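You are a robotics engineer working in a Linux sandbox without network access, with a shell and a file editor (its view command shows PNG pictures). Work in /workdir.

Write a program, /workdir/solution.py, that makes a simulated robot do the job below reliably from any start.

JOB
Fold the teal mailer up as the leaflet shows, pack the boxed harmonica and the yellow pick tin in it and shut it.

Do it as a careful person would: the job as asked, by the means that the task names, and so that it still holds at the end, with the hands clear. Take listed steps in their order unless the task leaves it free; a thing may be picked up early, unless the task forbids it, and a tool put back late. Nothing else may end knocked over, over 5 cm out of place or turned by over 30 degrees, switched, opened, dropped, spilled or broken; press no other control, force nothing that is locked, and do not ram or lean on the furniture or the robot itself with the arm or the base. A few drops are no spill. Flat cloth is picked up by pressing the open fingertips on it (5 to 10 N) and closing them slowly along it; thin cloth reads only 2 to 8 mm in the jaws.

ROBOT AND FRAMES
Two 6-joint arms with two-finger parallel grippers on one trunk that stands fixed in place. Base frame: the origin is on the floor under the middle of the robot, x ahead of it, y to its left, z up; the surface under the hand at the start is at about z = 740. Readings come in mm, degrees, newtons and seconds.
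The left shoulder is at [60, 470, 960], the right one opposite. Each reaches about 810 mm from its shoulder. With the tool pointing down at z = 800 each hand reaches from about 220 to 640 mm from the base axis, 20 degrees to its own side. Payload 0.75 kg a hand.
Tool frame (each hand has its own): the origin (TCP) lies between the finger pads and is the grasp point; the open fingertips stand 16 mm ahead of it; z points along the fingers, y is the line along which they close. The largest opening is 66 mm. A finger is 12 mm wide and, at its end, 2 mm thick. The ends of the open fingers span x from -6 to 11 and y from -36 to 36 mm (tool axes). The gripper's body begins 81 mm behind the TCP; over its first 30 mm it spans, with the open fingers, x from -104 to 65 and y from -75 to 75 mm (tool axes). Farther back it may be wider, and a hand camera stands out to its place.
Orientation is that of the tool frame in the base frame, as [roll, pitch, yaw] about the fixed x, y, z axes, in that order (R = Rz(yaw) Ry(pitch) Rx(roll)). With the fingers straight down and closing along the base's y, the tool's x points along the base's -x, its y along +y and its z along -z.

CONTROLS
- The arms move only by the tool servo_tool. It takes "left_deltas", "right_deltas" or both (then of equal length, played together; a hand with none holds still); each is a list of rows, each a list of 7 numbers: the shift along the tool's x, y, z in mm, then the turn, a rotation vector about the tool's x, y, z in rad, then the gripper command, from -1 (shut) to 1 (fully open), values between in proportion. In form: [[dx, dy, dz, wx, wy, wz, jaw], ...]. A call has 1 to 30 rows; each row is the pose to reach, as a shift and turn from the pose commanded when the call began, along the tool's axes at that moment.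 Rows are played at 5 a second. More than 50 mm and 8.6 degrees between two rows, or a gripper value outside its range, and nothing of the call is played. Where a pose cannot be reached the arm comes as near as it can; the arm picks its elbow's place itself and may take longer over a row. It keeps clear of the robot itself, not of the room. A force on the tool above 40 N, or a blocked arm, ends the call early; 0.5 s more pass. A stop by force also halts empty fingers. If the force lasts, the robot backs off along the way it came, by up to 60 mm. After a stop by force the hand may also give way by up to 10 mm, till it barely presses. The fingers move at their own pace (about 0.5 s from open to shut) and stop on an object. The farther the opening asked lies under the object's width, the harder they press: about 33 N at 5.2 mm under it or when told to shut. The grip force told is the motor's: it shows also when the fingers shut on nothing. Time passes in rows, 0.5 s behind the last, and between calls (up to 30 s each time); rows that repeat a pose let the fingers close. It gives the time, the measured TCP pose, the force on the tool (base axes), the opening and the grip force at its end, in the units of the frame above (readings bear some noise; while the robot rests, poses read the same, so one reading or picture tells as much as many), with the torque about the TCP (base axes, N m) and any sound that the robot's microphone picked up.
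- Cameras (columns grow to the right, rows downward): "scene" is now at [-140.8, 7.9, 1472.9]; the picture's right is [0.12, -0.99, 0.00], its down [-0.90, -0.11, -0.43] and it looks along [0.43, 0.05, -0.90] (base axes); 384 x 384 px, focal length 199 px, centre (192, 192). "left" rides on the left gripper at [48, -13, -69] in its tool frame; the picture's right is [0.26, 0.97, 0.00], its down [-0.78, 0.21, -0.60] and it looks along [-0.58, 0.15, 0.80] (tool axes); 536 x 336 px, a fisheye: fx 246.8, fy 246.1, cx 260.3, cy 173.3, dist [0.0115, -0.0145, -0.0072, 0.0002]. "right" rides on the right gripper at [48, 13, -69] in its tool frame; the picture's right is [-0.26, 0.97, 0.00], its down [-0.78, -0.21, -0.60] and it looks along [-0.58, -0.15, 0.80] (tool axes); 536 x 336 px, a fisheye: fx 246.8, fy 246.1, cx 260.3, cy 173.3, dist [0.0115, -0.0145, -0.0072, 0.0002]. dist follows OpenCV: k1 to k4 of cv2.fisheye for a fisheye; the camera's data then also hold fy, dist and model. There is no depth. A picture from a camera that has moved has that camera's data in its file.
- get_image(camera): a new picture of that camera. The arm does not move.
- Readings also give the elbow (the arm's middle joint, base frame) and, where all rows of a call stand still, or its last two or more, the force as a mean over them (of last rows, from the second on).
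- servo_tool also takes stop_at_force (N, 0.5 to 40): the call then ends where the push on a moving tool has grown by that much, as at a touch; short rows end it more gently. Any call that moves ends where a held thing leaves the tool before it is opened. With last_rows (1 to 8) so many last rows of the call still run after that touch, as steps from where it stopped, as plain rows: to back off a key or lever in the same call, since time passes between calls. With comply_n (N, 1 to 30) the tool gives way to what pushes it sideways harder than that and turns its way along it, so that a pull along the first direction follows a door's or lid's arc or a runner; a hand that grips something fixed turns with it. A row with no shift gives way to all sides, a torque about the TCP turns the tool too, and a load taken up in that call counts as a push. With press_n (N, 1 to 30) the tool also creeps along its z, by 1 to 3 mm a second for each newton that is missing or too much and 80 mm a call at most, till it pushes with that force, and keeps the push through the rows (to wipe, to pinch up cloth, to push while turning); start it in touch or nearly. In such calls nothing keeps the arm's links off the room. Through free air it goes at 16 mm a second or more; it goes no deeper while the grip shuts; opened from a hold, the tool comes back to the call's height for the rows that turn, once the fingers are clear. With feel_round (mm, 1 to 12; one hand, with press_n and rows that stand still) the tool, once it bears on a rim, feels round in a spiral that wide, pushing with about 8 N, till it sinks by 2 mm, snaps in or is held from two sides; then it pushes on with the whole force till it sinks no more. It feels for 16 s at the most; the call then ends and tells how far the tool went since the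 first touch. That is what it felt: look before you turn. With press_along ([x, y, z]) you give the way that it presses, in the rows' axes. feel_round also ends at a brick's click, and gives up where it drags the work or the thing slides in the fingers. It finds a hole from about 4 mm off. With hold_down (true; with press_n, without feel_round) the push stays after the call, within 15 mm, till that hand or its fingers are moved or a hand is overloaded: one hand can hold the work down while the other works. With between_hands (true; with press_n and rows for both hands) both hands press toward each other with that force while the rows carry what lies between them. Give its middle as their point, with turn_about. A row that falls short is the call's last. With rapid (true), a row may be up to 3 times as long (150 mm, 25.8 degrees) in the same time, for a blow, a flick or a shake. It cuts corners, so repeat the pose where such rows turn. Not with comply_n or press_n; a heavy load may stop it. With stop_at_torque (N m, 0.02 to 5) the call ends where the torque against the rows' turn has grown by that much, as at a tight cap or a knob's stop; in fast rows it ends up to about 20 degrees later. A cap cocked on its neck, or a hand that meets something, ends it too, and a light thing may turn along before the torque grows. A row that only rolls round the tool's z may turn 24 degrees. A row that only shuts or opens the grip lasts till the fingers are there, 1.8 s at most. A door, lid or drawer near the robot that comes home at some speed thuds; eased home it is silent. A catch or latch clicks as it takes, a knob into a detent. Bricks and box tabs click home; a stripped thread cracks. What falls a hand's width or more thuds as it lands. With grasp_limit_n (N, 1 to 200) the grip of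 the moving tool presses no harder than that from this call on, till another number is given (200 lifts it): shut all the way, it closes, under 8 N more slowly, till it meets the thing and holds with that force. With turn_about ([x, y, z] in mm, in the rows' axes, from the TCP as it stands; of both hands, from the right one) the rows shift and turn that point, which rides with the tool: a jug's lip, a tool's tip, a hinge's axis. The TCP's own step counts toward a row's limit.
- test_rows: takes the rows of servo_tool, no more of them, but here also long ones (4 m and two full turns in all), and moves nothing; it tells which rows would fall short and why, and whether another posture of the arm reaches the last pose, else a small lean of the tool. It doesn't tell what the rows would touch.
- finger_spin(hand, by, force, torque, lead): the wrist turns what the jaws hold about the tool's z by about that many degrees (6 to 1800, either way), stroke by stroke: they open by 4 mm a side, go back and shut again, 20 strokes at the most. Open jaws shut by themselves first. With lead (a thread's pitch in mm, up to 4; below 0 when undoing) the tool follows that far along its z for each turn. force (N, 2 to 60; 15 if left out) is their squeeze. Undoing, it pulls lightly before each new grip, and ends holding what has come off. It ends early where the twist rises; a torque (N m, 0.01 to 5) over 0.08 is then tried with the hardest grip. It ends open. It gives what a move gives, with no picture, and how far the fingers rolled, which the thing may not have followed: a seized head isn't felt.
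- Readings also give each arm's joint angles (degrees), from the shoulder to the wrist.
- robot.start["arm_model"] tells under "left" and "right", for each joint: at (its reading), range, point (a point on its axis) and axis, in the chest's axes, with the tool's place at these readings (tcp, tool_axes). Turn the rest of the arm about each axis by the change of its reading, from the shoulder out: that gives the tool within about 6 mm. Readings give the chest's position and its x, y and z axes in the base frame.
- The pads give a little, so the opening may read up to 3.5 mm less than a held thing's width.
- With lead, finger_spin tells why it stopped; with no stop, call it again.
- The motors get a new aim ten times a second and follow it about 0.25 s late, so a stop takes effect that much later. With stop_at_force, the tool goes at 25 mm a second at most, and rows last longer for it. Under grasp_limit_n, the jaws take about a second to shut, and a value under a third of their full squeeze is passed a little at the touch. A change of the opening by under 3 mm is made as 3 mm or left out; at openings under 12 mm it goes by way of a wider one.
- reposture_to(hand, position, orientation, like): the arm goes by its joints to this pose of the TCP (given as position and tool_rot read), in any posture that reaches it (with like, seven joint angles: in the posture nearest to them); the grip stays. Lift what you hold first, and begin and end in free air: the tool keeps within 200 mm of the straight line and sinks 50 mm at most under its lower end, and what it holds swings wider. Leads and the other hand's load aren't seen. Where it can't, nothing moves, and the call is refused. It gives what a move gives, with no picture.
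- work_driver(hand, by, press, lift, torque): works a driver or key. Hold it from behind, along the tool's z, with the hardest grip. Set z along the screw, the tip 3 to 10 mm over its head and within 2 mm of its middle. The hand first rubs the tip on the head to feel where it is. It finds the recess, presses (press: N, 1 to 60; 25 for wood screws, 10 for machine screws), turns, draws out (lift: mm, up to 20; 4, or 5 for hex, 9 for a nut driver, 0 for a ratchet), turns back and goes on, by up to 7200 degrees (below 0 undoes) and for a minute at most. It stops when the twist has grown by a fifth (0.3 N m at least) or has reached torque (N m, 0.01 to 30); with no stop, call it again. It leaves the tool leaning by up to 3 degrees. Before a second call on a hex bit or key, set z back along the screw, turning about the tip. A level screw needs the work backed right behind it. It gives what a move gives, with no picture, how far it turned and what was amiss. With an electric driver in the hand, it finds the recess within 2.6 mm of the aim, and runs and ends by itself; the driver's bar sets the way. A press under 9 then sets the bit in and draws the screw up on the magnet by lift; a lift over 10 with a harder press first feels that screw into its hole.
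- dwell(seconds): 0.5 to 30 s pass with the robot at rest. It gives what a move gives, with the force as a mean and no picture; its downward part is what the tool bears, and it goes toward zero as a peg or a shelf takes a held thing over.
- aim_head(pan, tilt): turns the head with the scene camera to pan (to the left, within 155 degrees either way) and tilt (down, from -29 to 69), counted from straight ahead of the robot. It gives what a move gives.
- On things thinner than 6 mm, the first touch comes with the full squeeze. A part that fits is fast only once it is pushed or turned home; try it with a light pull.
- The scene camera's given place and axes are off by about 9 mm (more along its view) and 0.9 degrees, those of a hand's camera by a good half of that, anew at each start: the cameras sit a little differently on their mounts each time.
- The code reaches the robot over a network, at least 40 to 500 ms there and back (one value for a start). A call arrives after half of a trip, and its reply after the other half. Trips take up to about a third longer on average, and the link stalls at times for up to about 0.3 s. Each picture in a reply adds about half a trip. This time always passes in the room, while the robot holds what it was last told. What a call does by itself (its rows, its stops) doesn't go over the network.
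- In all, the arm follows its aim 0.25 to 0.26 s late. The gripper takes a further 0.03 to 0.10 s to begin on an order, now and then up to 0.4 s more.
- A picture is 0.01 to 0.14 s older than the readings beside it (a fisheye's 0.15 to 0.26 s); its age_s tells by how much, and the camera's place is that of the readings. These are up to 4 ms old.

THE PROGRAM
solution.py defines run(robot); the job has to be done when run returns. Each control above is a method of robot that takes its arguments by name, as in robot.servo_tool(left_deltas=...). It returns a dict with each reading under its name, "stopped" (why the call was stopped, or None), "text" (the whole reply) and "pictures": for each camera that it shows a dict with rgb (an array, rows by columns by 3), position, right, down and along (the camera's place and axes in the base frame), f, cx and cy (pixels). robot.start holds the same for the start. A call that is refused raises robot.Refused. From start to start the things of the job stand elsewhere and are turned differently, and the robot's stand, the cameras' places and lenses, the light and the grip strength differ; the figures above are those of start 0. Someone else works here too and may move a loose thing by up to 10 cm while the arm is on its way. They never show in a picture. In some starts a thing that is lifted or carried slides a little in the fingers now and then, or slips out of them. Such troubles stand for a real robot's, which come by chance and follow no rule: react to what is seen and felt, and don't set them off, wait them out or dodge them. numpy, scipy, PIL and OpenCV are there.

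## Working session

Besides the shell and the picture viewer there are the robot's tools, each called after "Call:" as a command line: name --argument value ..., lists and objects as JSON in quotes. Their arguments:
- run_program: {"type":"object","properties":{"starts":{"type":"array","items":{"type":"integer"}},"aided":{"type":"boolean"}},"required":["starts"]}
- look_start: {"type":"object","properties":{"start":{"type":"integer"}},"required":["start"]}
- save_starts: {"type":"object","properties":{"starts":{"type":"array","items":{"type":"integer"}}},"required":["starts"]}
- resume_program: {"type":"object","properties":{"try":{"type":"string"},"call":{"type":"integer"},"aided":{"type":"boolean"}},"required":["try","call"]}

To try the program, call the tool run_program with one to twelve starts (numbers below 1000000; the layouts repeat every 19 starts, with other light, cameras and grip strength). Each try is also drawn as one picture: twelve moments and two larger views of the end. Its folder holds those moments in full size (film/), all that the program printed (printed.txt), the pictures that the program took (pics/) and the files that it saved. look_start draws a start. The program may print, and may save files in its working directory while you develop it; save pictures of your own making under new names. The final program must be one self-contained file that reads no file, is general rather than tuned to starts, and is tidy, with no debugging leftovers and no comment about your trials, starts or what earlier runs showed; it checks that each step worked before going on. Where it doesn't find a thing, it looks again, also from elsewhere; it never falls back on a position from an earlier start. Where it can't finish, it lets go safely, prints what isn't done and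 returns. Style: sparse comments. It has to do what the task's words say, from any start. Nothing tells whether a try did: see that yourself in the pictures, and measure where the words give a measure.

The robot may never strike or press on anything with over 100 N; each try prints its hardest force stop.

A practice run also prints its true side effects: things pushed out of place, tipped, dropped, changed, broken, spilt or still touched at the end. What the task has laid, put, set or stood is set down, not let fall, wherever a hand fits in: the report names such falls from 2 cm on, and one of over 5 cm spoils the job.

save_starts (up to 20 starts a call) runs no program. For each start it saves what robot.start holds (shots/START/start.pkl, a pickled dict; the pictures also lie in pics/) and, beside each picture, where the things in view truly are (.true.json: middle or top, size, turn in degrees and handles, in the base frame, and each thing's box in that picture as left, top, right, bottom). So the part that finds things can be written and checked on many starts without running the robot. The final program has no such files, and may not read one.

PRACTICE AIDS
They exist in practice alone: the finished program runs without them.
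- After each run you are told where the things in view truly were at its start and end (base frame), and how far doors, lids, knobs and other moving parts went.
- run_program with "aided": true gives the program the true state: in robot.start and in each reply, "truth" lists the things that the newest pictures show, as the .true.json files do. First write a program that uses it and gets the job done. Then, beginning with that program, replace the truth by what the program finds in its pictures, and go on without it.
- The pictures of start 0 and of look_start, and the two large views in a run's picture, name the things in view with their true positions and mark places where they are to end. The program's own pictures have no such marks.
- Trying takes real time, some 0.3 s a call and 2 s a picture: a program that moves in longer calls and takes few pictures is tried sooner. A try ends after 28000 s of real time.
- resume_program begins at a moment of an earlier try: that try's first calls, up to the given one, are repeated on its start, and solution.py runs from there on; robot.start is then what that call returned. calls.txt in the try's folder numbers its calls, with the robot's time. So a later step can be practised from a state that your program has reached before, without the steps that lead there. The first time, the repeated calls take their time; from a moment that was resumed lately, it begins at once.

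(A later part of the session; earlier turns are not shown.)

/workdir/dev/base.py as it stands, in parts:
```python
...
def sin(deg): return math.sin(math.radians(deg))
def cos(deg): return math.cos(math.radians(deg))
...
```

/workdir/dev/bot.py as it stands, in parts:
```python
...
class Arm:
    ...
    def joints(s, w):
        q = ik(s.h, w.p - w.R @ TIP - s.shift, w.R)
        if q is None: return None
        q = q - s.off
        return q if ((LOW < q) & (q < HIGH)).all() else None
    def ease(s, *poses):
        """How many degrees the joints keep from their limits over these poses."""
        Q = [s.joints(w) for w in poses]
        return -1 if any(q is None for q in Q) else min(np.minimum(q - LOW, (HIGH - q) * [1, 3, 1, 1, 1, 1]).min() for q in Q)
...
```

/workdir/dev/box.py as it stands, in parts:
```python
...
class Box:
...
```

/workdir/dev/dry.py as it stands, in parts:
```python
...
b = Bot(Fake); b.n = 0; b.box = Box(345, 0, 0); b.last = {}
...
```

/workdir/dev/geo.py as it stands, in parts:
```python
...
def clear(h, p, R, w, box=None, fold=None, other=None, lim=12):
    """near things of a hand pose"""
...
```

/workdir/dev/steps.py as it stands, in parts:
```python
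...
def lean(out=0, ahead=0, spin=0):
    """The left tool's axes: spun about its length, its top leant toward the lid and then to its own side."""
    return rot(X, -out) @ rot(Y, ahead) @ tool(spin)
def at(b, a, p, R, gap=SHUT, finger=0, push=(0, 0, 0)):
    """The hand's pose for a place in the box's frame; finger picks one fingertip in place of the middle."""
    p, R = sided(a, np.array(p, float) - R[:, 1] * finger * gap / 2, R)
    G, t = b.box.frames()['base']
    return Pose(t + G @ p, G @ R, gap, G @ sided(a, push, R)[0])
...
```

```bash
cd /workdir/dev; cat bot.py box.py
```

```text
TABLE = 740.0
TIP = np.array([3.6, 0, 15.7])
SLACK = np.array([[.32, .85, .45, .14, .11, .22], [.32, .5, .55, .25, .11, .3]])
STIFF = np.array([1.3, 3.5, 4.4, .75, 2.0, .2])
LOW, HIGH = np.array([-170, -100, 22, -171, 4, -172]), np.array([170, 68, 176, 171, 123, 172])
OPEN, SHUT = 66.0, 0.0
class Trouble(Exception): pass

class Pose(namedtuple('Pose', 'p R gap push', defaults=(OPEN, np.zeros(3)))):
    """The point between the fingertips, the tool's axes, the opening and the force put on the work."""
    def but(s, **kw): return s._replace(**kw)
    def moved(s, d): return s._replace(p=s.p + d)
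    def back(s, d): return s.moved(-d * s.R[:, 2])

class Arm:
    def __init__(s, h, r):
        s.h, s.side = h, SIDE[h]
        s.off, s.shift = np.zeros(6), np.zeros(3)
        p, R = np.array(r[h + '_position'], float), rpy(r[h + '_tool_rot'])
        c, C = cam_of(r['pictures'][h])
        s.told = ((c - p) @ R, R.T @ C)
        s.mount = mount(h)
        s.read(r)
        s.aim, s.way, s.slack = s.q, np.ones(6), SLACK.copy()
        s.wish = s.q + s.give(s.q, np.zeros(3))
        s.cmd = [fk(h, s.wish)[0], rpy(90 * np.round(np.array(r[h + '_tool_rot']) / 90))]
        s.goal = Pose(*s.pose())
    def read(s, r):
        h = s.h
        q = ik(h, np.array(r[h + '_position'], float), rpy(r[h + '_tool_rot']))
        s.q = q6(r[h + '_joint angles']) if q is None else q
        s.width = r[h + '_grip_width']
        s.force = np.array(r[h + '_ft_force'], float)
    def pose(s, q=None):
        p, R = fk(s.h, (s.q if q is None else q) + s.off)
        return p + s.shift + R @ TIP, R
    def error(s): return s.pose()[0] - s.goal.p
    def joints(s, w):
        q = ik(s.h, w.p - w.R @ TIP - s.shift, w.R)
        if q is None: return None
        q = q - s.off
        return q if ((LOW < q) & (q < HIGH)).all() else None
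    def ease(s, *poses):
        """How many degrees the joints keep from their limits over these poses."""
        Q = [s.joints(w) for w in poses]
        return -1 if any(q is None for q in Q) else min(np.minimum(q - LOW, (HIGH - q) * [1, 3, 1, 1, 1, 1]).min() for q in Q)
    def carry(s, q, p, gap):
        """Keeps the wrist joints of q and brings the fingertips as near to p as the arm can."""
        for _ in range(3):
            now = s.pose(q)[0]
            J = np.array([s.pose(q + e)[0] - now for e in np.eye(6)[:3]])
            q = np.clip(q + np.r_[np.linalg.solve(J @ J.T + .3 * np.eye(3), J @ (p - now)), 0, 0, 0], LOW, HIGH)
        return q, Pose(*s.pose(q), gap)
    def give(s, q, push):
        """How far the soft joints yield to the arm's weight and to a push on the work."""
        def work(q):
            p, R, elbow, wrist = fk(s.h, q, True)
            return 3 * p[2] + 4.5 * wrist[2] + 4 * elbow[2] + push @ (p + R @ TIP)
        return (np.array([work(q + .01 * e) for e in np.eye(6)]) - work(q)) / math.radians(10) / STIFF
    def lead(s, q, w):
        """The command that brings the joints to q against their give and friction."""
        s.aim, s.goal = q, w
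        wish = q + s.give(q, w.push)
        moves = abs(wish - s.wish) > .03
        s.way = np.where(moves, np.sign(wish - s.wish), s.way)
        s.wish = np.where(moves, wish, s.wish)
        return *fk(s.h, wish + np.where(s.way > 0, s.slack[1], -s.slack[0])), w.gap
    def learn(s, gain):
        k = (s.way > 0).astype(int), np.arange(6)
        s.slack[k] = np.clip(s.slack[k] + gain * np.clip((s.aim - s.q) * s.way, -.6, .6), SLACK[k] - .4, SLACK[k] + .5)
    def camera(s, q=None):
        p, R = s.pose(q)
        return p + R @ (s.mount[0] - TIP), R @ s.mount[1]

class Bot:
    def __init__(s, robot):
        s.robot = robot
        s.arms = {h: Arm(h, robot.start) for h in SIDE}
        s.L, s.R = s.arms['left'], s.arms['right']
    def other(s, a): return s.R if a is s.L else s.L
    def call(s, name, **kw):
        return getattr(s.robot, name)(**kw)
    def play(s, paths, **kw):
        """paths: for each arm, rows of joint angles and the pose that they stand for."""
        for i in range(0, len(next(iter(paths.values()))), 30):
            args = {}
            for a, path in paths.items():
                p0, R0 = a.cmd
                rows = [a.lead(q, w) for q, w in path[i:i + 30]]
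                args[a.h + '_deltas'] = [np.r_[(p - p0) @ R0, rotvec(R0.T @ R), gap / 33 - 1].tolist() for p, R, gap in rows]
                a.cmd = list(rows[-1][:2])
            r = s.call('servo_tool', **args, **kw)
            for a in s.arms.values(): a.read(r)
            if r['stopped']:
                for a in paths:
                    a.cmd, a.aim, a.goal = list(fk(a.h, a.q)), a.q, Pose(*a.pose(), a.goal.gap)
                raise Trouble(r['stopped'])
    def swing(s, targets, hold=1):
        """Moves through free air: the fingertips on a straight line, the wrist joint by joint."""
        T = {a: a.joints(w) for a, w in targets.items()}
        if any(q is None for q in T.values()): raise Trouble('a pose is out of reach')
        n = max(max(np.linalg.norm(w.p - a.goal.p) / 30, abs(T[a] - a.aim)[3:].sum() / 7, ang(w.R, a.goal.R) / 6) for a, w in targets.items())
        for n in range(math.ceil(n + 1e-3), 300, 2):
            paths = {a: [a.carry(q, p, w.gap) for q, p in zip(np.linspace(a.aim, T[a], n + 1), np.linspace(a.pose(a.aim)[0], w.p, n + 1))]
                     for a, w in targets.items()}
            if all(ang(u.R, v.R) < 6.8 for P in paths.values() for (_, u), (_, v) in zip(P, P[1:])): break
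        s.play({a: path[1:] + path[-1:] * hold for a, path in paths.items()})
        if hold:
            for a in T: a.learn(.25)
    def follow(s, routes, step=25, turn=5, hold=0, **kw):
        """routes: for each arm, an equal number of poses to pass on straight lines."""
        at = {a: a.goal for a in routes}
        paths = {a: [] for a in routes}
        for legs in zip(*routes.values()):
            n = math.ceil(max(max(np.linalg.norm(w.p - at[a].p) / step, ang(at[a].R, w.R) / turn, np.linalg.norm(w.push - at[a].push) / 4, 1) for a, w in zip(routes, legs)) - 1e-6)
            for a, w in zip(routes, legs):
                u, at[a] = at[a], w
                for t in np.arange(1, n + 1) / n:
                    v = Pose(u.p + t * (w.p - u.p), u.R @ rodr(t * rotvec(u.R.T @ w.R)), u.gap + t * (w.gap - u.gap), u.push + t * (w.push - u.push))
                    q = a.joints(v)
                    if q is None: raise Trouble(f'the {a.h} hand cannot reach {v.p.round()}')
                    paths[a].append((q, v))
        s.play({a: path + path[-1:] * hold for a, path in paths.items()}, **kw)
    def go(s, a, *route, **kw): s.follow({a: route}, **kw)
    def settle(s, a, tol=1.6):
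        for _ in range(3):
            if np.linalg.norm(a.error()) < tol: break
            a.learn(.5)
            a.way = np.where(abs(a.aim - a.q) > .12, np.sign(a.aim - a.q), a.way)
            s.play({a: [(a.aim, a.goal)]})
    def look(s, a):
        pic = s.call('get_image', camera=a.h)['pictures'][a.h]
        c, R = cam_of(pic)
        R = R @ a.told[1].T
        q = ik(a.h, c - R @ a.told[0], Rot.from_matrix(R).as_matrix())
        pic['q'] = a.q if q is None else q
        return pic

def mirrored(half): return half + [(x, -y) for x, y in half[::-1]]
# name: parent, point of the crease, way from the crease into the panel, outline on the flat blank
PANELS = {
    'base': (None, None, None, mirrored([(-53.5, 88.3), (53.5, 88.3)])),
    'front': ('base', (-53.5, 0), (-1, 0), mirrored([(-104.5, 3), (-108, 8.5), (-114.6, 10.5), (-114.6, 84.8), (-53.5, 84.8)])),
    'back': ('base', (53.5, 0), (1, 0), mirrored([(53.5, 84.8), (114.6, 84.8)])),
    'lid': ('back', (114.6, 0), (1, 0), mirrored([(114.6, 77), (218.5, 77)])),
    'tuck': ('lid', (218.5, 0), (1, 0), mirrored([(218.5, 72.3), (253, 72.3), (261, 70.8), (267.4, 66.5), (271.8, 60), (273.3, 52)]))}
for h, s in SIDE.items():
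    ear = [(57, 84.8), (61, 134), (98, 134), (111.5, 110), (113, 84.8)]
    for name, parent, y, line in (
            ('front ear', 'front', 84.8, [(-x, y) for x, y in ear[::-1]]), ('back ear', 'back', 84.8, ear),
            ('outer', 'base', 88.3, [(-55, 88.3), (-55, 149.2), (55, 149.2), (55, 88.3)]),
            ('top', h + ' outer', 149.2, [(-52, 149.2), (-51.5, 156.3), (51.5, 156.3), (52, 149.2)]),
            ('inner', h + ' top', 156.3, [(-51.5, 156.3), (-48, 216), (48, 216), (51.5, 156.3)]),
            ('wing', 'lid', 77, [(118, 77), (120, 87), (124, 96), (131, 106), (140, 114.5), (150, 121.7), (162, 129), (194, 129), (211.5, 80), (212, 77)])):
        PANELS[f'{h} {name}'] = (parent, (0, s * y), (0, s), [(x, s * y) for x, y in line[::s]])
CARD = 1.5

class Box:
    def __init__(s, x, y, yaw):
        s.at = np.array([x, y, yaw], float)
        s.fold = dict.fromkeys(list(PANELS)[1:], 0.0)
    def frames(s, fold=None, at=None):
        """For each panel (R, t), which take a point of the flat blank to its place in the room."""
        x, y, yaw = s.at if at is None else at
        fold = {**s.fold, **(fold or {})}
        F = {'base': (rot(Z, yaw), np.array([x, y, TABLE]))}
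        for name, (parent, p, d, _) in PANELS.items():
            if parent:
                R, t = F[parent]
                G, p = rot([d[1], -d[0], 0], fold[name]), np.array([*p, CARD])
                F[name] = R @ G, t + R @ (p - G @ p)
        return F
    def place(s, p, R=np.eye(3), on='base', **fold):
        G, t = s.frames({k.replace('_', ' '): v for k, v in fold.items()})[on]
        return t + G @ np.array(p, float), G @ R
```

```bash
cd /workdir/dev; cat cal.py steps.py harness.py e1.py e2.py mk.py
```

```text
def planar(x, y, yaw): return np.array([x, y, TABLE]), rot(Z, yaw)
def match_blank(pic, c, R, yaws, cell=4):
    xs, ys = np.arange(-100, 860, cell), np.arange(-480, 480, cell)
    G = np.stack([*np.meshgrid(xs, ys, indexing='ij'), np.full((len(xs), len(ys)), TABLE + 2)], -1)
    P = (G - c) @ R
    uv = project(pic, P)
    H, W = pic['rgb'].shape[:2]
    t = sample(tealness(pic['rgb']), uv) * ((uv >= 0) & (uv <= [W - 1, H - 1])).all(-1) * (P[..., 2] > .3 * np.linalg.norm(P, axis=-1))
    seen = (1.0 * (t > .06) - (t < -.06)).astype(np.float32)
    half = np.concatenate(OUTLINE); poly = np.concatenate([half, half[::-1] * [1, -1]])
    n, best = 310 // cell, (-1, 0, 0, 0)
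    for yaw in yaws:
        m = np.zeros((2 * n + 1, 2 * n + 1), np.uint8)
        cv2.fillPoly(m, [np.round((poly @ rot(Z, yaw)[:2, :2].T / cell + n)[:, ::-1] * 16).astype(np.int32)], 1, shift=4)
        k = (2.0 * m - cv2.dilate(m, np.ones((17, 17)))).astype(np.float32)
        sc = cv2.filter2D(seen, -1, k, borderType=cv2.BORDER_CONSTANT) / abs(k).sum()
        i, j = np.unravel_index(sc.argmax(), sc.shape)
        best = max(best, (sc[i, j], xs[i], ys[j], yaw))
    return best[0], np.array(best[1:], float)

def pointing(d, spin):
    d = np.array(d, float); d /= np.linalg.norm(d)
    ax = np.cross(-Z, d)
    return (rot(ax, math.degrees(math.acos(-d[2]))) if np.linalg.norm(ax) > 1e-6 else np.eye(3)) @ tool(spin)

VIEWS = [((-40, 170, 190), (0, 0), -50), ((10, 110, 110), (.1, -.25), -130), ((20, 30, 120), (.3, -.7), -170), ((0, 40, 130), (.2, -.6), 0),
         ((-60, 60, 110), (-.35, -.35), 10), ((60, 170, 100), (-.2, .15), -70), ((-30, -10, 110), (0, -.4), -90)]
def calibrate(b):
    pic = b.robot.start['pictures']['scene']
    score, box = match_blank(pic, *cam_of(pic), range(-180, 180, 3))
    print('scene', score, box)
    shots = []
    for a in (b.L, b.R):
        o = b.R if a is b.L else b.L
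        b.swing({o: Pose(np.array([350, o.side * 320, 980.]), tool(-o.side * 50))}, hold=0)
        pics = []
        for p, d, spin in VIEWS:
            p = np.array([np.clip(box[0] + 30, 340, 370) + p[0], .5 * box[1] + a.side * p[1], TABLE + p[2]])
            R = pointing([d[0], a.side * d[1], -1], a.side * spin)
            while a.joints(Pose(p, R)) is None: p[1] += 5 * a.side
            b.swing({a: Pose(p, R)}, hold=2)
            pics.append(b.look(a))
        a.mount, ok = fit_mount(a.h, pics)
        print(a.h, 'mount', ok, (a.mount[0] - mount(a.h)[0]).round(1))
        shots += [(a, p) for p in pics]
    data = []
    for a, pic in shots:
        c, R = a.camera(pic['q'])
        pb, Rb = planar(*match_blank(pic, c, R, box[2] + np.arange(-12, 13, 3))[1])
        c, R, n, e = fit_flat(pic, (c - pb) @ Rb, Rb.T @ R, sched=(30, 20, 12, 8, 5, 4, 3))
        print(a.h, n, e and round(e[3], 2))
        if n > 80: data.append((a, pic, *e[:3]))
    def res(v):
        pb, Rb = planar(*v[:3])
        for a, x in zip((b.L, b.R), v[3:].reshape(2, 9)): a.off, a.shift = x[:6], x[6:]
        out = [v[3:] * .5]
        for a, pic, Q, t, n in data:
            c, R = a.camera(pic['q'])
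            out.append(((project(pic, (Q @ Rb.T + pb - c) @ R) - t) * n).sum(1))
        return np.concatenate(out)
    v = least_squares(res, np.r_[box, np.zeros(18)]).x
    v = least_squares(res, v, loss='soft_l1').x
    print('cal', np.median(abs(res(v))), v.round(2))
    b.box = Box(*v[:3])
    for a in b.arms.values(): a.goal = Pose(*a.pose(a.aim))

MIRROR = np.diag([1., -1, 1])
def sided(a, p, R):
    """A point and axes given for the left hand, mirrored for the right one."""
    return (np.array(p, float), R) if a.side > 0 else (MIRROR @ p, MIRROR @ R @ MIRROR)
def lean(out=0, ahead=0, spin=0):
    """The left tool's axes: spun about its length, its top leant toward the lid and then to its own side."""
    return rot(X, -out) @ rot(Y, ahead) @ tool(spin)
def at(b, a, p, R, gap=SHUT, finger=0, push=(0, 0, 0)):
    """The hand's pose for a place in the box's frame; finger picks one fingertip in place of the middle."""
    p, R = sided(a, np.array(p, float) - R[:, 1] * finger * gap / 2, R)
    G, t = b.box.frames()['base']
    return Pose(t + G @ p, G @ R, gap, G @ sided(a, push, R)[0])
def parked(a): return Pose(np.array([330, a.side * 290, 950.]), sided(a, np.zeros(3), lean(10, 0, -60))[1])

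def hold(b, a, p, R, gap=OPEN, force=9, high=60):
    w = at(b, a, [*p, 4], R, gap)
    b.swing({a: w.back(high)}, hold=0)
    b.go(a, w.back(10), hold=1); b.settle(a, 2.5)
    b.go(a, w, w.but(push=-force * Z), step=4)
def let_go(b, a, high=60):
    w = a.goal.but(push=0 * Z)
    b.go(a, w, w.back(8), w.back(high), step=15)

def drag(b, goal):
    """Slides the flat blank by two fingertips in the notches between its back ears and wings."""
    arms, start = list(b.arms.values()), b.box.at
    def notch(a, y, z, push=0):
        leans = [(out, ahead) for out in (15, 25, 35, 45, 55) for ahead in (0, -10, -20, -30)]
        pose = lambda l, y, z, push=0: at(b, a, [118, y, z + 3], lean(*l, -90), push=-push * Z)
        return pose(max(leans, key=lambda l: min(a.ease(pose(l, 95, 0), pose(l, 125, 40)), 25) + .4 * l[1] - .02 * abs(l[0] - 30)), y, z, push)
    b.swing({a: notch(a, 125, 40) for a in arms})
    b.follow({a: [notch(a, 112, 7)] for a in arms}, hold=1)
    for a in arms: b.settle(a, 2)
    b.follow({a: [notch(a, 110, 0), notch(a, 110, 0, 1.2), notch(a, 88, 0, 1.2)] for a in arms}, step=4); show(b, 'notch', arms)
    routes = {a: [] for a in arms}
    for b.box.at in np.linspace(start, goal, 5)[1:]:
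        for a in arms: routes[a].append(notch(a, 90, 0, 1.2))
    b.follow(routes, step=6, turn=2, hold=1); show(b, 'moved', arms)
    b.follow({a: [notch(a, 100, 0), notch(a, 106, 8), notch(a, 125, 40)] for a in arms}, step=15)

def about(b, a, crease, out, R):
    """Poses of the outer fingertip at radius r and some degrees round a crease that lies on the table."""
    finger = np.sign(out @ R[:, 1])
    toe = 4.85 * abs(R[2, 0]) + max(0, -2.2 * finger * R[2, 1])
    def tip(r, deg, gap=OPEN, shift=0):
        return at(b, a, np.r_[crease, toe] + r * (out * cos(deg) + Z * sin(deg)) + shift, R, gap, finger)
    return tip
def pry(b, a, name, tip, r):
    """Bends a flat panel off the table by the friction of a fingertip on its cut edge; each go leaves it a little higher."""
    inward = tip(r - 1, 0).p - tip(r, 0).p
    reach = tip(r, 0).p - [60, 470 * a.side, 0]
    askew = math.degrees(math.atan2(np.cross(inward, reach)[2], inward @ reach))
    # The arm is stiff along its reach, and only a push near that line keeps the finger from skidding.
    push = 14 * rot(Z, np.clip(.65 * askew, -20, 20)) @ inward
    b.swing({a: tip(r + 6, 0).moved(45 * Z)})
    for _ in range(8):
        b.go(a, tip(r + 7, 0).moved(5 * Z), hold=1); b.settle(a, 2)
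        b.go(a, tip(r + 6, 0).but(push=-3.5 * Z), *[tip(r - 3, 0).but(push=6.5 * inward - 3.5 * Z)] * 3,
             tip(r - 2, 0).but(push=push - 3 * Z), step=3)
        b.go(a, *[tip(r - 2, t).but(push=push) for t in (0, 0, 0, *range(1, 9), *range(10, 31, 2))]); show(b, 'up', [a])
        b.go(a, tip(r, 30), tip(r + 14, 30), hold=1)
        see(b, [a], name)
        if b.box.fold[name] > 8: return
    raise Trouble(f'the {name} panel does not come off the table')
def scoop(tip, r, **kw):
    """Fingertip poses that take a pried panel from its slant up to 60 degrees."""
    return [tip(r + 5, 2, **kw), *[tip(k * r, t, **kw) for k, t in ((.95, 2), (.83, 9), (.75, 23), (.72, 40), (.73, 54))]]

def raise_back(b, a):
    o = b.other(a)
    hold(b, o, (70, 50), lean(20, 0, -90), force=16)
    z = -np.array([sin(35), cos(35), 0])
    flat = np.array([np.cross(Z, z), Z, z]).T
    def grip(wall, ear, gap=SHUT, finger=0, down=0):
        p, R = b.box.place([88, 110, CARD], flat, 'left back ear', back=wall, left_back_ear=ear)
        G, t = b.box.frames()['base']
        return at(b, a, (p - t) @ G + G.T @ R[:, 1] * finger * CARD, G.T @ R, gap, finger, -down * Z)
    tip = about(b, a, (86, 84.8), Y, rot(X, 50) @ flat)
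    pry(b, a, a.h + ' back ear', tip, 49)
    b.go(a, tip(56, 1), tip(41, 1), tip(37, 12), tip(35, 30), grip(0, 50, OPEN, -1), step=3); show(b, 'lift', [a])
    b.go(a, grip(0, 50, 8, -1), step=4); show(b, 'closing', [a])
    b.go(a, grip(0, 50), hold=3); show(b, 'grip', [a])
    let_go(b, o); b.swing({o: parked(o)})
    mark(b, 'gripped')
    path = lambda wall, down=0: grip(wall, np.interp(wall, [0, 45, 90, 120, 155], [50, 35, 0, -20, -35]), down=down)
    start, route = b.box.at.copy(), []
    for wall in range(10, 91, 10):
        b.box.at = start + (np.array([385, 0, 0]) - start) * np.clip((wall - 20) / 70, 0, 1)
        route.append(path(wall))
    b.go(a, *route[:3], step=8, turn=3); show(b, '30', [a])
    b.go(a, *route[3:6], step=8, turn=3); show(b, '60', [a])
    b.go(a, *route[6:], step=8, turn=3); show(b, '90', [a])
    for wall in (105, 120, 135, 150):
        b.go(a, path(wall, 5), turn=3, hold=1); show(b, wall, [a])
    b.call('dwell', seconds=5)
    b.go(a, *map(path, range(140, 89, -10)), turn=3, hold=1); show(b, 'back', [a])
    b.go(a, grip(90, 10), hold=1)
    b.go(a, grip(90, 10, 30), hold=2); show(b, 'open', [a])
    b.go(a, grip(90, 10, 30).back(60)); show(b, 'away', [a])

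def raise_front(b, a):
    o = b.other(a)
    hold(b, o, (24, -3), lean(0, 20, 0), force=16); show(b, 'hold', [o])
    tip = about(b, a, (-53.5, 30), -X, rot(Y, -12) @ lean(35, 0, -90))
    pry(b, a, 'front', tip, 61)
    b.go(a, *scoop(tip, 61), step=3); show(b, 'scoop', [a])
    push = lambda deg: tip(50, deg, gap=24, shift=40 * Y)
    b.go(a, tip(47, 65, shift=10 * Y), tip(49, 76, gap=44, shift=25 * Y), push(88), step=4); show(b, '90', [a, o])
    for wall in (110, 130, 145, 155):
        b.go(a, *[push(t - 5) for t in (wall - 10, wall - 5, wall)], step=4, hold=1); show(b, wall, [a, o])
    b.call('dwell', seconds=5)
    b.go(a, *map(push, range(140, 69, -10)), step=6, hold=1); show(b, 'back', [a, o])
    b.go(a, push(70).moved(30 * Z), push(70).back(90))
    let_go(b, o); show(b, 'done', [a, o])

import base64, copy
np.set_printoptions(suppress=True, linewidth=220, precision=2)
LOG = []
SHORT = {'front wall': 'F', 'back wall': 'B', 'lid': 'lid', 'tuck flap': 'tuck'}
for _s in ('left', 'right'):
    for _n, _k in (('front ear', 'fe'), ('back ear', 'be'), ('outer wall', 'o'), ('wall top', 't'), ('inner wall', 'i'), ('lid wing', 'w')): SHORT[f'{_s} {_n}'] = _s[0].upper() + _k
def truth(r):
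    T = {}
    for t in r.get('truth') or []:
        n = t['name'].replace('teal mailer ', '')
        if n in SHORT: T[SHORT[n]] = t['now']
        elif n == 'teal mailer': T['box'] = (*t['centre'], t['yaw'] + 90, t['tilt'])
        elif n[:6] in ('boxed ', 'yellow'): T[n[:6]] = (*t['centre'], t['yaw'])
    return T
def _call(s, name, **kw):
    r = getattr(s.robot, name)(**kw)
    s.n = getattr(s, 'n', 0) + 1
    s.last = r
    LOG.append(dict(n=s.n, name=name, kw=kw, r=r, state=copy.deepcopy({k: v for k, v in s.__dict__.items() if k not in ('robot', 'last')})))
    extra = [l for l in r['text'].split('\n') if not l.startswith(('time_s', 'left_', 'right_', 'chest', 'head', 'left joints', 'right joints', 'taken'))]
    if extra: print('TEXT', s.n, extra)
    return r
Bot.call = _call
STATES = {}
def mark(b, name):
    STATES[name] = pickle.dumps({k: v for k, v in b.__dict__.items() if k not in ('robot', 'r', 'last')})
    print('MARK', name, b.n)
def show(b, tag='', arms=(), all=False):
    T = truth(b.last)
    G, t = b.box.frames()['base']
    if 'box' in T: T['box'] = tuple((np.array(T['box']) + [*getattr(b, 'gauge', (0, 0)), -741, 0, 0]).round(1).tolist())
    print(b.n, tag, *[f'{a.h[0]}:{((a.pose()[0] - t) @ G).round().astype(int)} e{(a.error() @ G).round(1)} w{a.width}' for a in arms],
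          ' '.join(f'{k}={v}' for k, v in sorted(T.items()) if k == 'box' or (not isinstance(v, tuple) and (abs(v) > 1.5 or all)) or (isinstance(v, tuple) and all)))
def cheat(b):
    T = truth(b.last)
    if 'box' in T:
        if not hasattr(b, 'gauge'): b.gauge = b.box.at[:2] - T['box'][:2]
        b.box.at = np.array([*(T['box'][:2] + b.gauge), T['box'][3]])
    for k, v in T.items():
        if k in LONG: b.box.fold[LONG[k]] = v
def see(b, arms, *names):
    for a in arms: b.look(a); cheat(b)
LONG = {'F': 'front', 'B': 'back', 'lid': 'lid', 'tuck': 'tuck'}
for _s in SIDE:
    for _n, _k in (('front ear', 'fe'), ('back ear', 'be'), ('outer', 'o'), ('top', 't'), ('inner', 'i'), ('wing', 'w')): LONG[_s[0].upper() + _k] = f'{_s} {_n}'
def resume(robot):
    b = Bot.__new__(Bot)
    import io
    class U(pickle.Unpickler):
        def find_class(s, m, n): return globals()[n] if n in ('Arm', 'Box', 'Bot', 'Pose') else super().find_class(m, n)
    b.__dict__.update(U(io.BytesIO(base64.b64decode(STATE))).load())
    b.robot, b.last = robot, robot.start
    for a in b.arms.values(): a.read(b.last)
    return b
import sys, types
_m = types.ModuleType('devmod'); sys.modules['devmod'] = _m
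for _n in ('Arm', 'Box', 'Pose'):
    if _n in globals(): globals()[_n].__module__ = 'devmod'; setattr(_m, _n, globals()[_n])
def run(robot):
    b = resume(robot) if STATE else Bot(robot)
    try: main(b)
    except Exception:
        import traceback; print(traceback.format_exc()[-900:])
    finally:
        pickle.dump(LOG, open('log.pkl', 'wb')); pickle.dump(STATES, open('states.pkl', 'wb'))
def park(b): b.swing({a: parked(a) for a in b.arms.values()})
def main(b):
    for x in b.arms.values(): x.slack = SLACK.copy()
    park(b)
    s = 1 if b.box.at[2] > 0 else -1
    drag(b, (330, -20 * s, 47 * s)); cheat(b)
    park(b); mark(b, 'dragged')
    raise_front(b, b.R if s > 0 else b.L); cheat(b); park(b); mark(b, 'front')
    raise_back(b, b.L if s > 0 else b.R); cheat(b); park(b); mark(b, 'back')
def park(b): b.swing({a: parked(a) for a in b.arms.values()})
def main(b):
    raise_back(b, b.L); cheat(b); park(b); mark(b, 'back')
import sys, pickle, base64, glob
# mk.py experiment.py [run-number call|mark]
argv = sys.argv[:]
parts = open('dev/parts').read().split()
src = ''.join(open(f'dev/{f}.py').read() for f in parts + ['harness'])
st = ''
if len(argv) > 2:
    d = glob.glob(f'runs/{int(argv[2]):03d}_*')[0]
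    S = pickle.load(open(d + '/states.pkl', 'rb'))
    if argv[3].isdigit():
        if int(argv[3]) in S: raw = S[int(argv[3])]
        else:
            exec(open('dev/lib.py').read())
            e = [e for e in load(int(argv[2])) if e['n'] == int(argv[3])][0]
            raw = pickle.dumps(e['state'])
    else:
        raw = S[argv[3]]
    st = base64.b64encode(raw).decode()
    print(d, [l for l in open(d + '/printed.txt') if l.startswith('MARK ' + argv[3] + ' ')])
open('solution.py', 'w').write(src + f'\nSTATE = {st!r}\n' + ''.join(open(f).read() for f in argv[1].split(',')))
compile(open('solution.py').read(), 'solution.py', 'exec')
```

```bash
cd /workdir/dev; cat dry.py geo.py lib.py mont.py; cat /tmp/d1.py; ls ../runs | tail -5; ls ../runs/036_start4 ../runs/036_start4/film
```

```text
# dry.py 'code' : runs steps without the robot and reports what comes near
exec(open('dev/lib.py').read())
class Fake: start = pickle.load(open('shots/4/start.pkl', 'rb'))
b = Bot(Fake); b.n = 0; b.box = Box(345, 0, 0); b.last = {}
ROWS = []; LIM = 8; FING = False
def play(s, paths, **kw):
    s.n += 1; near = {}; lo, hi = np.full(6, 999.), np.full(6, -999.)
    n = len(next(iter(paths.values())))
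    for i in range(n):
        for a, path in paths.items():
            q, w = path[i]
            if abs(q - a.aim).max() > 25: near['JUMP'] = round(abs(q - a.aim).max())
            a.aim = a.q = q; a.goal = w; a.width = max(w.gap, 3); lo, hi = np.minimum(lo, q), np.maximum(hi, q)
        if i % 3 and i != n - 1: continue
        for a in paths:
            o = s.other(a).goal
            for k, v in clear(a.h, *a.goal[:3], s.box, None, o[:3], lim=LIM).items():
                if k == 'JOINT': near[k] = v
                elif FING or k[0] != 'f' or '/o' in k or 'plate' in k: near[a.h[0] + ':' + k] = min(v, near.get(a.h[0] + ':' + k, 99))
    ROWS.append((copy.deepcopy(s.box), [a.goal[:3] for a in s.arms.values()]))
    import inspect
    fr = [f for f in inspect.stack()[1:] if f.function not in ('swing', 'follow', 'go', 'settle')][0]
    if near: print(s.n, fr.function, ''.join(a.h[0] for a in paths), n, near)
Bot.play = play
Bot.call = lambda s, name, **kw: {}
Bot.look = lambda s, a: None
def show(b, tag='', *a, **k): print('  --', b.n, tag)
def mark(b, n): pass
def cheat(b): pass
def see(b, arms, *names):
    for n in names: b.box.fold[n] = max(b.box.fold[n], 12)
def pic(*ns, **kw): cv2.imwrite('v/d.png', np.vstack([draw(ROWS[n - 1][0], ROWS[n - 1][1], **kw) for n in ns]))
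for a in b.arms.values(): a.goal = parked(a); a.aim = a.q = a.joints(a.goal)
Arm.error = lambda s: np.zeros(3)
exec(sys.argv[1])
from scipy.spatial import ConvexHull
def cuboid(x, y, z): return np.array([[a, b, c] for a in x for b in y for c in z], float)
def hand_hulls(w):
    H = {}
    for s in (1, -1):
        P = []
        for k, xa, xb, ya, yb in ((0, -1.2, 8.5, 0, 2.2), (60, -23.1, 20.7, 6.1, 27.8), (97, -25, 25, 8, 30)):
            P += [[x, s * (w / 2 + y), 15.7 - k] for x in (xa, xb) for y in (ya, yb)]
        H['f+' if s > 0 else 'f-'] = np.array(P)
    H['rail'] = cuboid((-15, 17), (-75, 75), (-80, -106))
    H['mount'] = cuboid((-104, -62), (-23, 23), (-97, -150))
    H['arm'] = cuboid((-62, -20), (-23, 23), (-118, -155))
    H['cam'] = cuboid((36, 66), (-26, 26), (-64, -92))
    H['body'] = cuboid((-27, 29), (-33, 33), (-106, -215))
    return {k: v - TIP for k, v in H.items()}
def dense(P, ds=6):
    h = ConvexHull(P); out = []
    for tri in P[h.simplices]:
        n = int(max(np.linalg.norm(tri - np.roll(tri, 1, 0), axis=1)) / ds) + 1
        out += [tri[0] + (tri[1] - tri[0]) * i / n + (tri[2] - tri[0]) * j / n for i in range(n + 1) for j in range(n + 1 - i)]
    return np.unique(np.round(out), axis=0), h.equations
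_HC = {}
def hand(w):
    w = round(w)
    if w not in _HC: _HC[w] = {k: (*dense(v, 8), v) for k, v in hand_hulls(w).items()}
    return _HC[w]
def panel_points(ds=3):
    out = {}
    for n, (_, _, _, line) in PANELS.items():
        L = np.array(line, np.float32); lo, hi = L.min(0), L.max(0)
        P = [(x, y) for x in np.arange(lo[0], hi[0], ds) for y in np.arange(lo[1], hi[1], ds) if cv2.pointPolygonTest(L, (float(x), float(y)), False) >= 0]
        for a, c in zip(L, np.roll(L, 1, 0)): P += list(np.linspace(a, c, int(np.linalg.norm(a - c) / 1.5) + 2))
        out[n] = np.c_[np.array(P), np.full(len(P), CARD)]
    return out
PP = panel_points()
def sdist(P, eq): return (P @ eq[:, :3].T + eq[:, 3]).max(1).min()
def clear(h, p, R, w, box=None, fold=None, other=None, lim=12):
    """near things of a hand pose"""
    out = {}
    q = ik(h, p - R @ TIP, R)
    if q is None: out['REACH'] = 0
    elif not (q[1] < 66 and q[2] > 28 and 8 < q[4] < 120 and abs(q[5]) < 166 and abs(q[3]) < 166): out['JOINT'] = tuple(q.round().astype(int).tolist())
    H = hand(w)
    for k, (P, eq, V) in H.items():
        Q = P @ R.T + p
        z = (V @ R.T + p)[:, 2].min() - TABLE
        if z < lim and (k[0] != 'f' or z < -1): out[k + '/table'] = round(z)
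        d = np.maximum(Q[:, 0] - 165, Q[:, 2] - 835).min()
        if d < lim: out[k + '/plate'] = round(d)
        if box is not None:
            for n, (G, t) in box.frames(fold).items():
                d = sdist((PP[n] @ G.T + t - p) @ R, eq) - CARD
                if d < (lim if k[0] != 'f' else 3): out[k + '/' + n] = round(d)
        if other is not None:
            p2, R2, w2 = other
            for k2, (_, eq2, _) in hand(w2).items():
                d = sdist((Q - p2) @ R2, eq2)
                if d < lim + 8: out[k + '/o' + k2] = round(d)
    return out
def draw(box, hands, fold=None, views=((0, 90), (-90, 0), (180, 0), (-130, 30)), sc=1.0, size=420):
    faces = []
    for n, (G, t) in box.frames(fold).items():
        L = np.array(PANELS[n][3]); faces.append((np.c_[L, np.full(len(L), CARD)] @ G.T + t, (150, 150, 40)))
    for p, R, w in hands:
        for k, V in hand_hulls(w).items():
            Q = V @ R.T + p
            faces += [(Q[s], (60, 60, 200) if k == 'cam' else (110, 110, 110)) for s in ConvexHull(V).simplices]
    ims = []
    for az, el in views:
        d = rot(Z, az) @ rot(Y, -el) @ X if el != 90 else Z
        r = np.cross(Z, d) if el != 90 else -Y
        r /= np.linalg.norm(r); u = np.cross(d, r)
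        im = np.full((size, size, 3), 235, np.uint8); zb = np.full((size, size), -1e9); c0 = np.r_[box.at[:2], TABLE + 70]
        gx, gy = np.meshgrid(np.arange(size), np.arange(size))
        for P, col in faces:
            Q = np.c_[(P - c0) @ r * sc + size / 2, -(P - c0) @ u * sc + size / 2, (P - c0) @ d]
            m = np.zeros((size, size), np.uint8); cv2.fillPoly(m, [np.round(Q[:, :2]).astype(np.int32)], 1)
            e = np.zeros((size, size), np.uint8)
            if col[0] == 150: cv2.polylines(e, [np.round(Q[:, :2]).astype(np.int32)], True, 1)
            k = np.linalg.lstsq(np.c_[Q[:, :2], np.ones(len(Q))], Q[:, 2], rcond=1e-6)[0]
            z = np.clip(k[0] * gx + k[1] * gy + k[2], Q[:, 2].min(), Q[:, 2].max())
            n = np.linalg.svd(P - P.mean(0))[2][2]
            w = (m > 0) & (z > zb); zb[w] = z[w]; im[w] = np.array(col) * (.6 + .4 * abs(n @ np.array([.3, .5, .81]))); im[w & (e > 0)] = 0
        if el == 0: cv2.line(im, (0, int(size / 2 + 70 * sc)), (size, int(size / 2 + 70 * sc)), (0, 100, 200))
        ims.append(im)
    return np.hstack(ims)
import sys, types, glob
for f in open('dev/parts').read().split(): exec(open(f'dev/{f}.py').read())
exec(open('dev/harness.py').read())
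def load(n): return pickle.load(open(glob.glob(f'runs/{n:03d}_*')[0] + '/log.pkl', 'rb'))
def jac(h, q):
    p, R = fk(h, q); J = np.zeros((6, 6))
    for j in range(6):
        d = np.zeros(6); d[j] = .01
        p2, R2 = fk(h, q + d); J[:3, j] = (p2 - p) / 1000 / math.radians(.01); J[3:, j] = Rot.from_matrix(R2 @ R.T).as_rotvec() / math.radians(.01)
    return J
exec(open('dev/geo.py').read())
import sys, cv2, numpy as np
# usage: mont.py out cols scale files...   (hand pictures are turned upright with flag r)
out, cols, sc = sys.argv[1], int(sys.argv[2]), float(sys.argv[3])
fl = sys.argv[4:]
r = fl[0] == 'r'
if r: fl = fl[1:]
ims = []
for f in fl:
    im = cv2.imread(f)
    if r and 'scene' not in f: im = im[::-1, ::-1].copy()
    im = cv2.resize(im, None, fx=sc, fy=sc, interpolation=cv2.INTER_CUBIC if sc > 1 else cv2.INTER_AREA)
    cv2.putText(im, f.split('/')[-1][:-4], (4, 14), 0, 0.5, (0, 255, 255), 1)
    ims.append(im)
H = max(i.shape[0] for i in ims); W = max(i.shape[1] for i in ims)
ims = [np.pad(i, ((0, H - i.shape[0]), (0, W - i.shape[1]), (0, 0))) for i in ims]
while len(ims) % cols: ims.append(ims[0] * 0)
cv2.imwrite(out, np.vstack([np.hstack(ims[k:k + cols]) for k in range(0, len(ims), cols)]))
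import json
for st in range(19):
    T={t['name']:t for t in json.load(open(f'shots/{st}/pics/000_scene.true.json'))['things']}['teal mailer']
    b.box=Box(*T['centre'][:2],T['yaw']+90); print('start',st,b.box.at)
    for a in b.arms.values(): a.goal = parked(a); a.aim = a.q = a.joints(a.goal)
    try: drag(b,(330,-20*np.sign(b.box.at[2]+.1),47*np.sign(b.box.at[2]+.1)))
    except Trouble as e: print(e)
b.box=Box(330,20,-47)
for a in b.arms.values(): a.goal = parked(a); a.aim = a.q = a.joints(a.goal)
raise_front(b,b.L)
032_start4
033_start4
034_start4
035_start4
036_start4
../runs/036_start4:
calls.txt
film
film.png
log.pkl
pics
printed.txt
solution.py
states.pkl

../runs/036_start4/film:
00_61s.png
01_75s.png
02_89s.png
03_95s.png
04_113s.png
05_130s.png
06_151s.png
07_171s.png
08_197s.png
09_208s.png
10_232s.png
11_260s.png
```

View /workdir/runs/036_start4/film.png

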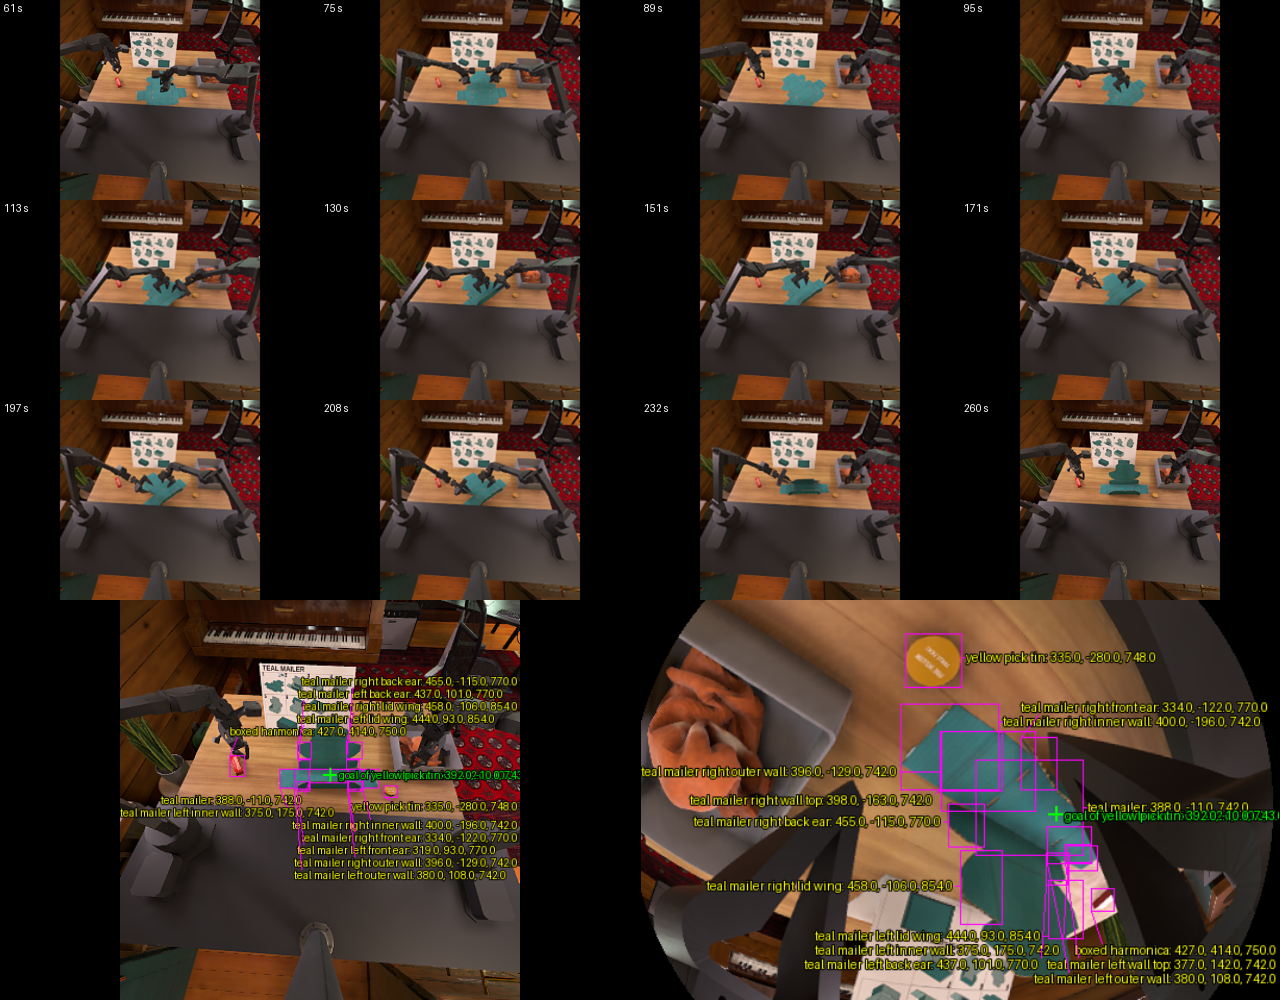

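```bash
cd /workdir; cat shots/4/pics/000_scene.true.json | head -c 5000; echo; tail -30 runs/036_start4/printed.txt | cut -c1-220
```

```text
{"time_s": 0.0, "things": [{"name": "teal mailer", "centre": [334.0, 8.0, 741.0], "size": [176.0, 107.0, 3.0], "yaw": -81.0, "tilt": 0, "foot_top_z": [740.0, 743.0], "box": [175, 169, 216, 192]}, {"name": "boxed harmonica", "centre": [427.0, 414.0, 750.0], "size": [108.0, 34.0, 21.0], "yaw": -150.0, "tilt": 0, "foot_top_z": [740.0, 761.0], "box": [105, 148, 119, 169]}, {"name": "teal mailer inside", "top": [338.0, 9.0, 743.0], "size": [132.0, 80.0], "yaw": -81.0}, {"name": "yellow pick tin", "centre": [335.0, -280.0, 748.0], "size": [50.0, 50.0, 16.0], "yaw": -90.0, "tilt": 0, "foot_top_z": [740.0, 756.0], "box": [253, 178, 266, 189]}, {"name": "teal mailer right front ear", "centre": [269.0, -111.0, 741.0], "handles": [[276.0, -129.0, 741.0]], "moves": "turns", "axis": [-0.99, -0.15, 0.0], "pivot": [263.0, -88.0, 741.0], "now": -0.0, "shut_open": [90.0, 0.0], "box": [216, 189, 228, 201]}, {"name": "teal mailer left inner wall", "centre": [306.0, 192.0, 741.0], "handles": [[302.0, 214.0, 741.0]], "moves": "turns", "axis": [0.99, 0.15, 0.0], "pivot": [310.0, 163.0, 741.0], "now": 0.0, "shut_open": [90.0, 0.0], "box": [147, 174, 161, 193]}, {"name": "teal mailer left wall top", "centre": [311.0, 160.0, 741.0], "moves": "turns", "axis": [0.99, 0.15, 0.0], "pivot": [312.0, 156.0, 741.0], "now": 0.0, "shut_open": [90.0, 0.0]}, {"name": "teal mailer front wall", "centre": [252.0, -4.0, 741.0], "moves": "turns", "axis": [-0.15, 0.99, 0.0], "pivot": [281.0, 0.0, 741.0], "now": 0.0, "shut_open": [90.0, 0.0], "box": [177, 189, 218, 203]}, {"name": "teal mailer right outer wall", "centre": [352.0, -109.0, 741.0], "moves": "turns", "axis": [-0.99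, -0.15, 0.0], "pivot": [348.0, -79.0, 741.0], "now": -0.0, "shut_open": [90.0, 0.0], "box": [213, 168, 230, 190]}, {"name": "teal mailer left back ear", "centre": [399.0, 128.0, 741.0], "handles": [[393.0, 145.0, 741.0]], "moves": "turns", "axis": [0.99, 0.15, 0.0], "pivot": [405.0, 105.0, 741.0], "now": 0.0, "shut_open": [90.0, 0.0], "box": [165, 162, 176, 172]}, {"name": "teal mailer left outer wall", "centre": [316.0, 126.0, 741.0], "moves": "turns", "axis": [0.99, 0.15, 0.0], "pivot": [321.0, 96.0, 741.0], "now": -0.0, "shut_open": [90.0, 0.0], "box": [162, 172, 176, 194]}, {"name": "teal mailer right wall top", "centre": [358.0, -143.0, 741.0], "moves": "turns", "axis": [-0.99, -0.15, 0.0], "pivot": [357.0, -139.0, 741.0], "now": 0.0, "shut_open": [90.0, 0.0]}, {"name": "teal mailer right inner wall", "centre": [363.0, -176.0, 741.0], "handles": [[366.0, -198.0, 741.0]], "moves": "turns", "axis": [-0.99, -0.15, 0.0], "pivot": [358.0, -146.0, 741.0], "now": 0.0, "shut_open": [90.0, 0.0], "box": [227, 169, 244, 188]}, {"name": "teal mailer left lid wing", "centre": [484.0, 132.0, 741.0], "handles": [[491.0, 155.0, 741.0]], "moves": "turns", "axis": [0.99, 0.15, 0.0], "pivot": [485.0, 110.0, 741.0], "now": 0.0, "shut_open": [90.0, 0.0], "box": [166, 146, 177, 161]}, {"name": "teal mailer right back ear", "centre": [432.0, -86.0, 741.0], "handles": [[431.0, -104.0, 741.0]], "moves": "turns", "axis": [-0.99, -0.15, 0.0], "pivot": [431.0, -63.0, 741.0], "now": 0.0, "shut_open": [90.0, 0.0], "box": [211, 159, 222, 169]}, {"name": "teal mailer left front ear", "centre": [236.0, 103.0, 741.0], "handles": [[237.0, 121.0, 741.0]], "moves": "turns", "axis": [0.99, 0.15, 0.0], "pivot": [238.0, 79.0, 741.0], "now": -0.0, "shut_open": [90.0, 0.0], "box": [166, 193, 178, 202]}]}
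70 up l:[90 87 60] e[  3.5 -13.1  12.1] w65.8 F=86.8 Lbe=2.4 Rfe=-14.3 box=(337.8, -25.3, 1.0, 43.0, 0.0)
76 up l:[89 88 59] e[  2.5 -12.4  11.1] w65.8 F=86.8 Lbe=51.6 box=(337.8, -25.3, 1.0, 43.0, 0.0)
79 lift l:[87 79 40] e[-1.   1.7 -1.3] w65.8 F=86.8 Lbe=43.9 box=(337.8, -25.3, 1.0, 43.0, 0.0)
80 closing l:[ 87 101  20] e[-1.  2. -2.] w8.7 F=86.8 Lbe=42.2 box=(337.8, -25.3, 1.0, 43.0, 0.0)
81 grip l:[87 99 21] e[-0.9 -1.6  0.6] w2.0 F=86.8 Lbe=49.3 box=(337.8, -25.3, 1.0, 43.0, 0.0)
MARK gripped 83
84 30 l:[-42 103  38] e[ 1.  -3.5  5.3] w2.0 B=25.1 F=86.7 Lbe=38.4 Lfe=-14.3 box=(346.8, -24.3, 3.0, 38.0, 3.0)
85 60 l:[  4 109  38] e[-0.7 -2.4  1.9] w2.0 B=56.4 F=86.5 Lbe=22.0 Lfe=-14.3 box=(362.8, -13.3, 2.0, 19.0, 1.0)
86 90 l:[ 52 108  37] e[-1.4 -2.3  0.6] w2.0 B=88.0 F=86.3 Lbe=-3.9 Lfe=-14.3 box=(386.8, -5.3, 1.0, 3.0, 0.0)
87 105 l:[ 47 109  36] e[-1.4 -0.2  0.2] w1.7 B=103.9 F=86.3 Lbe=-14.6 Lfe=-14.3 box=(388.8, -4.3, 2.0, 4.0, 1.0)
88 120 l:[ 43 108  36] e[-1.1 -0.   0.7] w1.7 B=118.8 F=86.3 Lbe=-24.7 Lfe=-14.3 Lo=2.4 box=(388.8, -4.3, 4.0, 4.0, 2.0)
89 135 l:[ 36 107  34] e[-1.1 -0.2  0.7] w1.7 B=134.2 F=86.2 Lbe=-25.8 Lfe=-14.3 box=(380.8, 0.7, 0.0, -1.0, 0.0)
90 150 l:[ 32 107  34] e[1.4 1.5 2.9] w2.5 B=143.4 F=86.2 Lbe=-30.5 Lfe=-14.3 Rbe=-12.4 box=(381.8, 0.7, 1.0, 0.0, 0.0)
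92 back l:[ 53 110  35] e[-0.  -0.1 -0.9] w1.7 B=90.2 F=86.2 Lbe=5.7 Lfe=-14.3 Lo=2.4 Rbe=-9.4 box=(375.8, 3.7, 5.0, -6.0, 3.0)
94 open l:[ 48 109  36] e[-1.1 -0.3 -0.1] w29.7 B=84.9 F=86.2 Lfe=-14.3 Rbe=-9.4 box=(388.8, -6.3, 1.0, 4.0, 0.0)
95 away l:[ 41 158  71] e[ 0.1 -0.4  0.2] w29.7 B=84.9 F=86.2 Lfe=-14.3 box=(388.8, -6.3, 1.0, 4.0, 0.0)
MARK back 96
```

```bash
cd /workdir; cat > /tmp/s1.py <<'E'
b.box = Box(385, 0, 0); b.box.fold.update(front=86, back=86)
def score(a, poses, skip, other=None):
    worst = (99, '')
    for w, fold in poses:
        q = a.joints(w)
        if q is None: return (-99, 'ik')
        worst = min(worst, (a.ease(w) * 1.5, 'joint'))
        for k, v in clear(a.h, *w[:3], b.box, fold, other, lim=25).items():
            if k == 'JOINT': continue
            if k[0] == 'f' and k.split('/')[1] in skip: continue
            worst = min(worst, (v, k))
    return worst
a = b.L
for e, name in ((-1, 'left front ear'), (1, 'left back ear')):
    res = []
    for out in (25, 35, 45, 55):
      for ahead in ((-10, 0, 10, 20) if e < 0 else (-35, -25, -15, -5)):
        for spin in range(-210, 31, 30):
            R = lean(out, ahead, spin)
            P = []
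            for t in (-20, 20, 60, 100, 150):
                d = np.array([-e * sin(t), cos(t), 0]); n = np.array([e * cos(t), sin(t), 0])
                P.append((at(b, a, np.array([e * 54.5, 84.8, 20]) + 36 * d + 6 * n, R), {name: t}))
            sc = score(a, P[::-1], [name])
            if sc[0] > 0:
                w = P[-1][0]; pen = clear(a.h, *w[:3], b.box, P[-1][1])
                res.append((sc, out, ahead, spin, min([v for k, v in pen.items() if name in k] + [3])))
    print(name)
    for r in sorted(res, reverse=True)[:14]: print(r)
E
time python3 dev/dry.py "$(cat /tmp/s1.py)"
```

```text
left front ear
((18, 'rail/left wing'), 45, 0, 30, 0)
((14, 'mount/left wing'), 35, 0, 30, 0)
((6, 'rail/left inner'), 55, 10, -180, 1)
((6, 'rail/left inner'), 55, 0, 30, 0)
((6, 'mount/left wing'), 55, 0, 0, 0)
((5, 'rail/left wing'), 55, 10, 30, 0)
((5, 'rail/left inner'), 55, 10, -210, 0)
((5, 'cam/left back ear'), 55, 10, -150, 0)
((4, 'rail/left wing'), 45, 10, 30, 0)
((4, 'arm/left wing'), 35, 10, 30, 0)
((3, 'f+/front'), 55, 0, -180, 0)
((3, 'f+/front'), 45, 10, -210, 0)
((3, 'cam/left wing'), 35, 10, -150, 0)
((2, 'rail/left inner'), 55, 20, 0, 1)
left back ear
((6, 'rail/left inner'), 55, -5, 0, 0)
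((4, 'rail/left wing'), 55, -5, -90, 1)
((4, 'rail/left inner'), 55, -15, -150, 1)
((3, 'cam/left wing'), 45, -15, -150, 1)
((3, 'cam/left wing'), 45, -25, -180, 1)
((2, 'rail/left wing'), 45, -15, 30, 1)
((2, 'rail/left front ear'), 45, -25, -150, 1)
((np.float64(1.2893289716679845), 'joint'), 35, -25, -180, 1)
((1, 'rail/left inner'), 55, -25, -150, 1)
((1, 'rail/left inner'), 55, -25, -180, 1)
((1, 'mount/left wing'), 55, -5, -30, 0)
((1, 'mount/left wing'), 45, -15, 0, 1)
((1, 'cam/left front ear'), 55, -15, 30, 1)
((1, 'cam/left front ear'), 55, -15, 0, 1)
real	0m15.911s
user	0m14.994s
sys	0m0.850s
```

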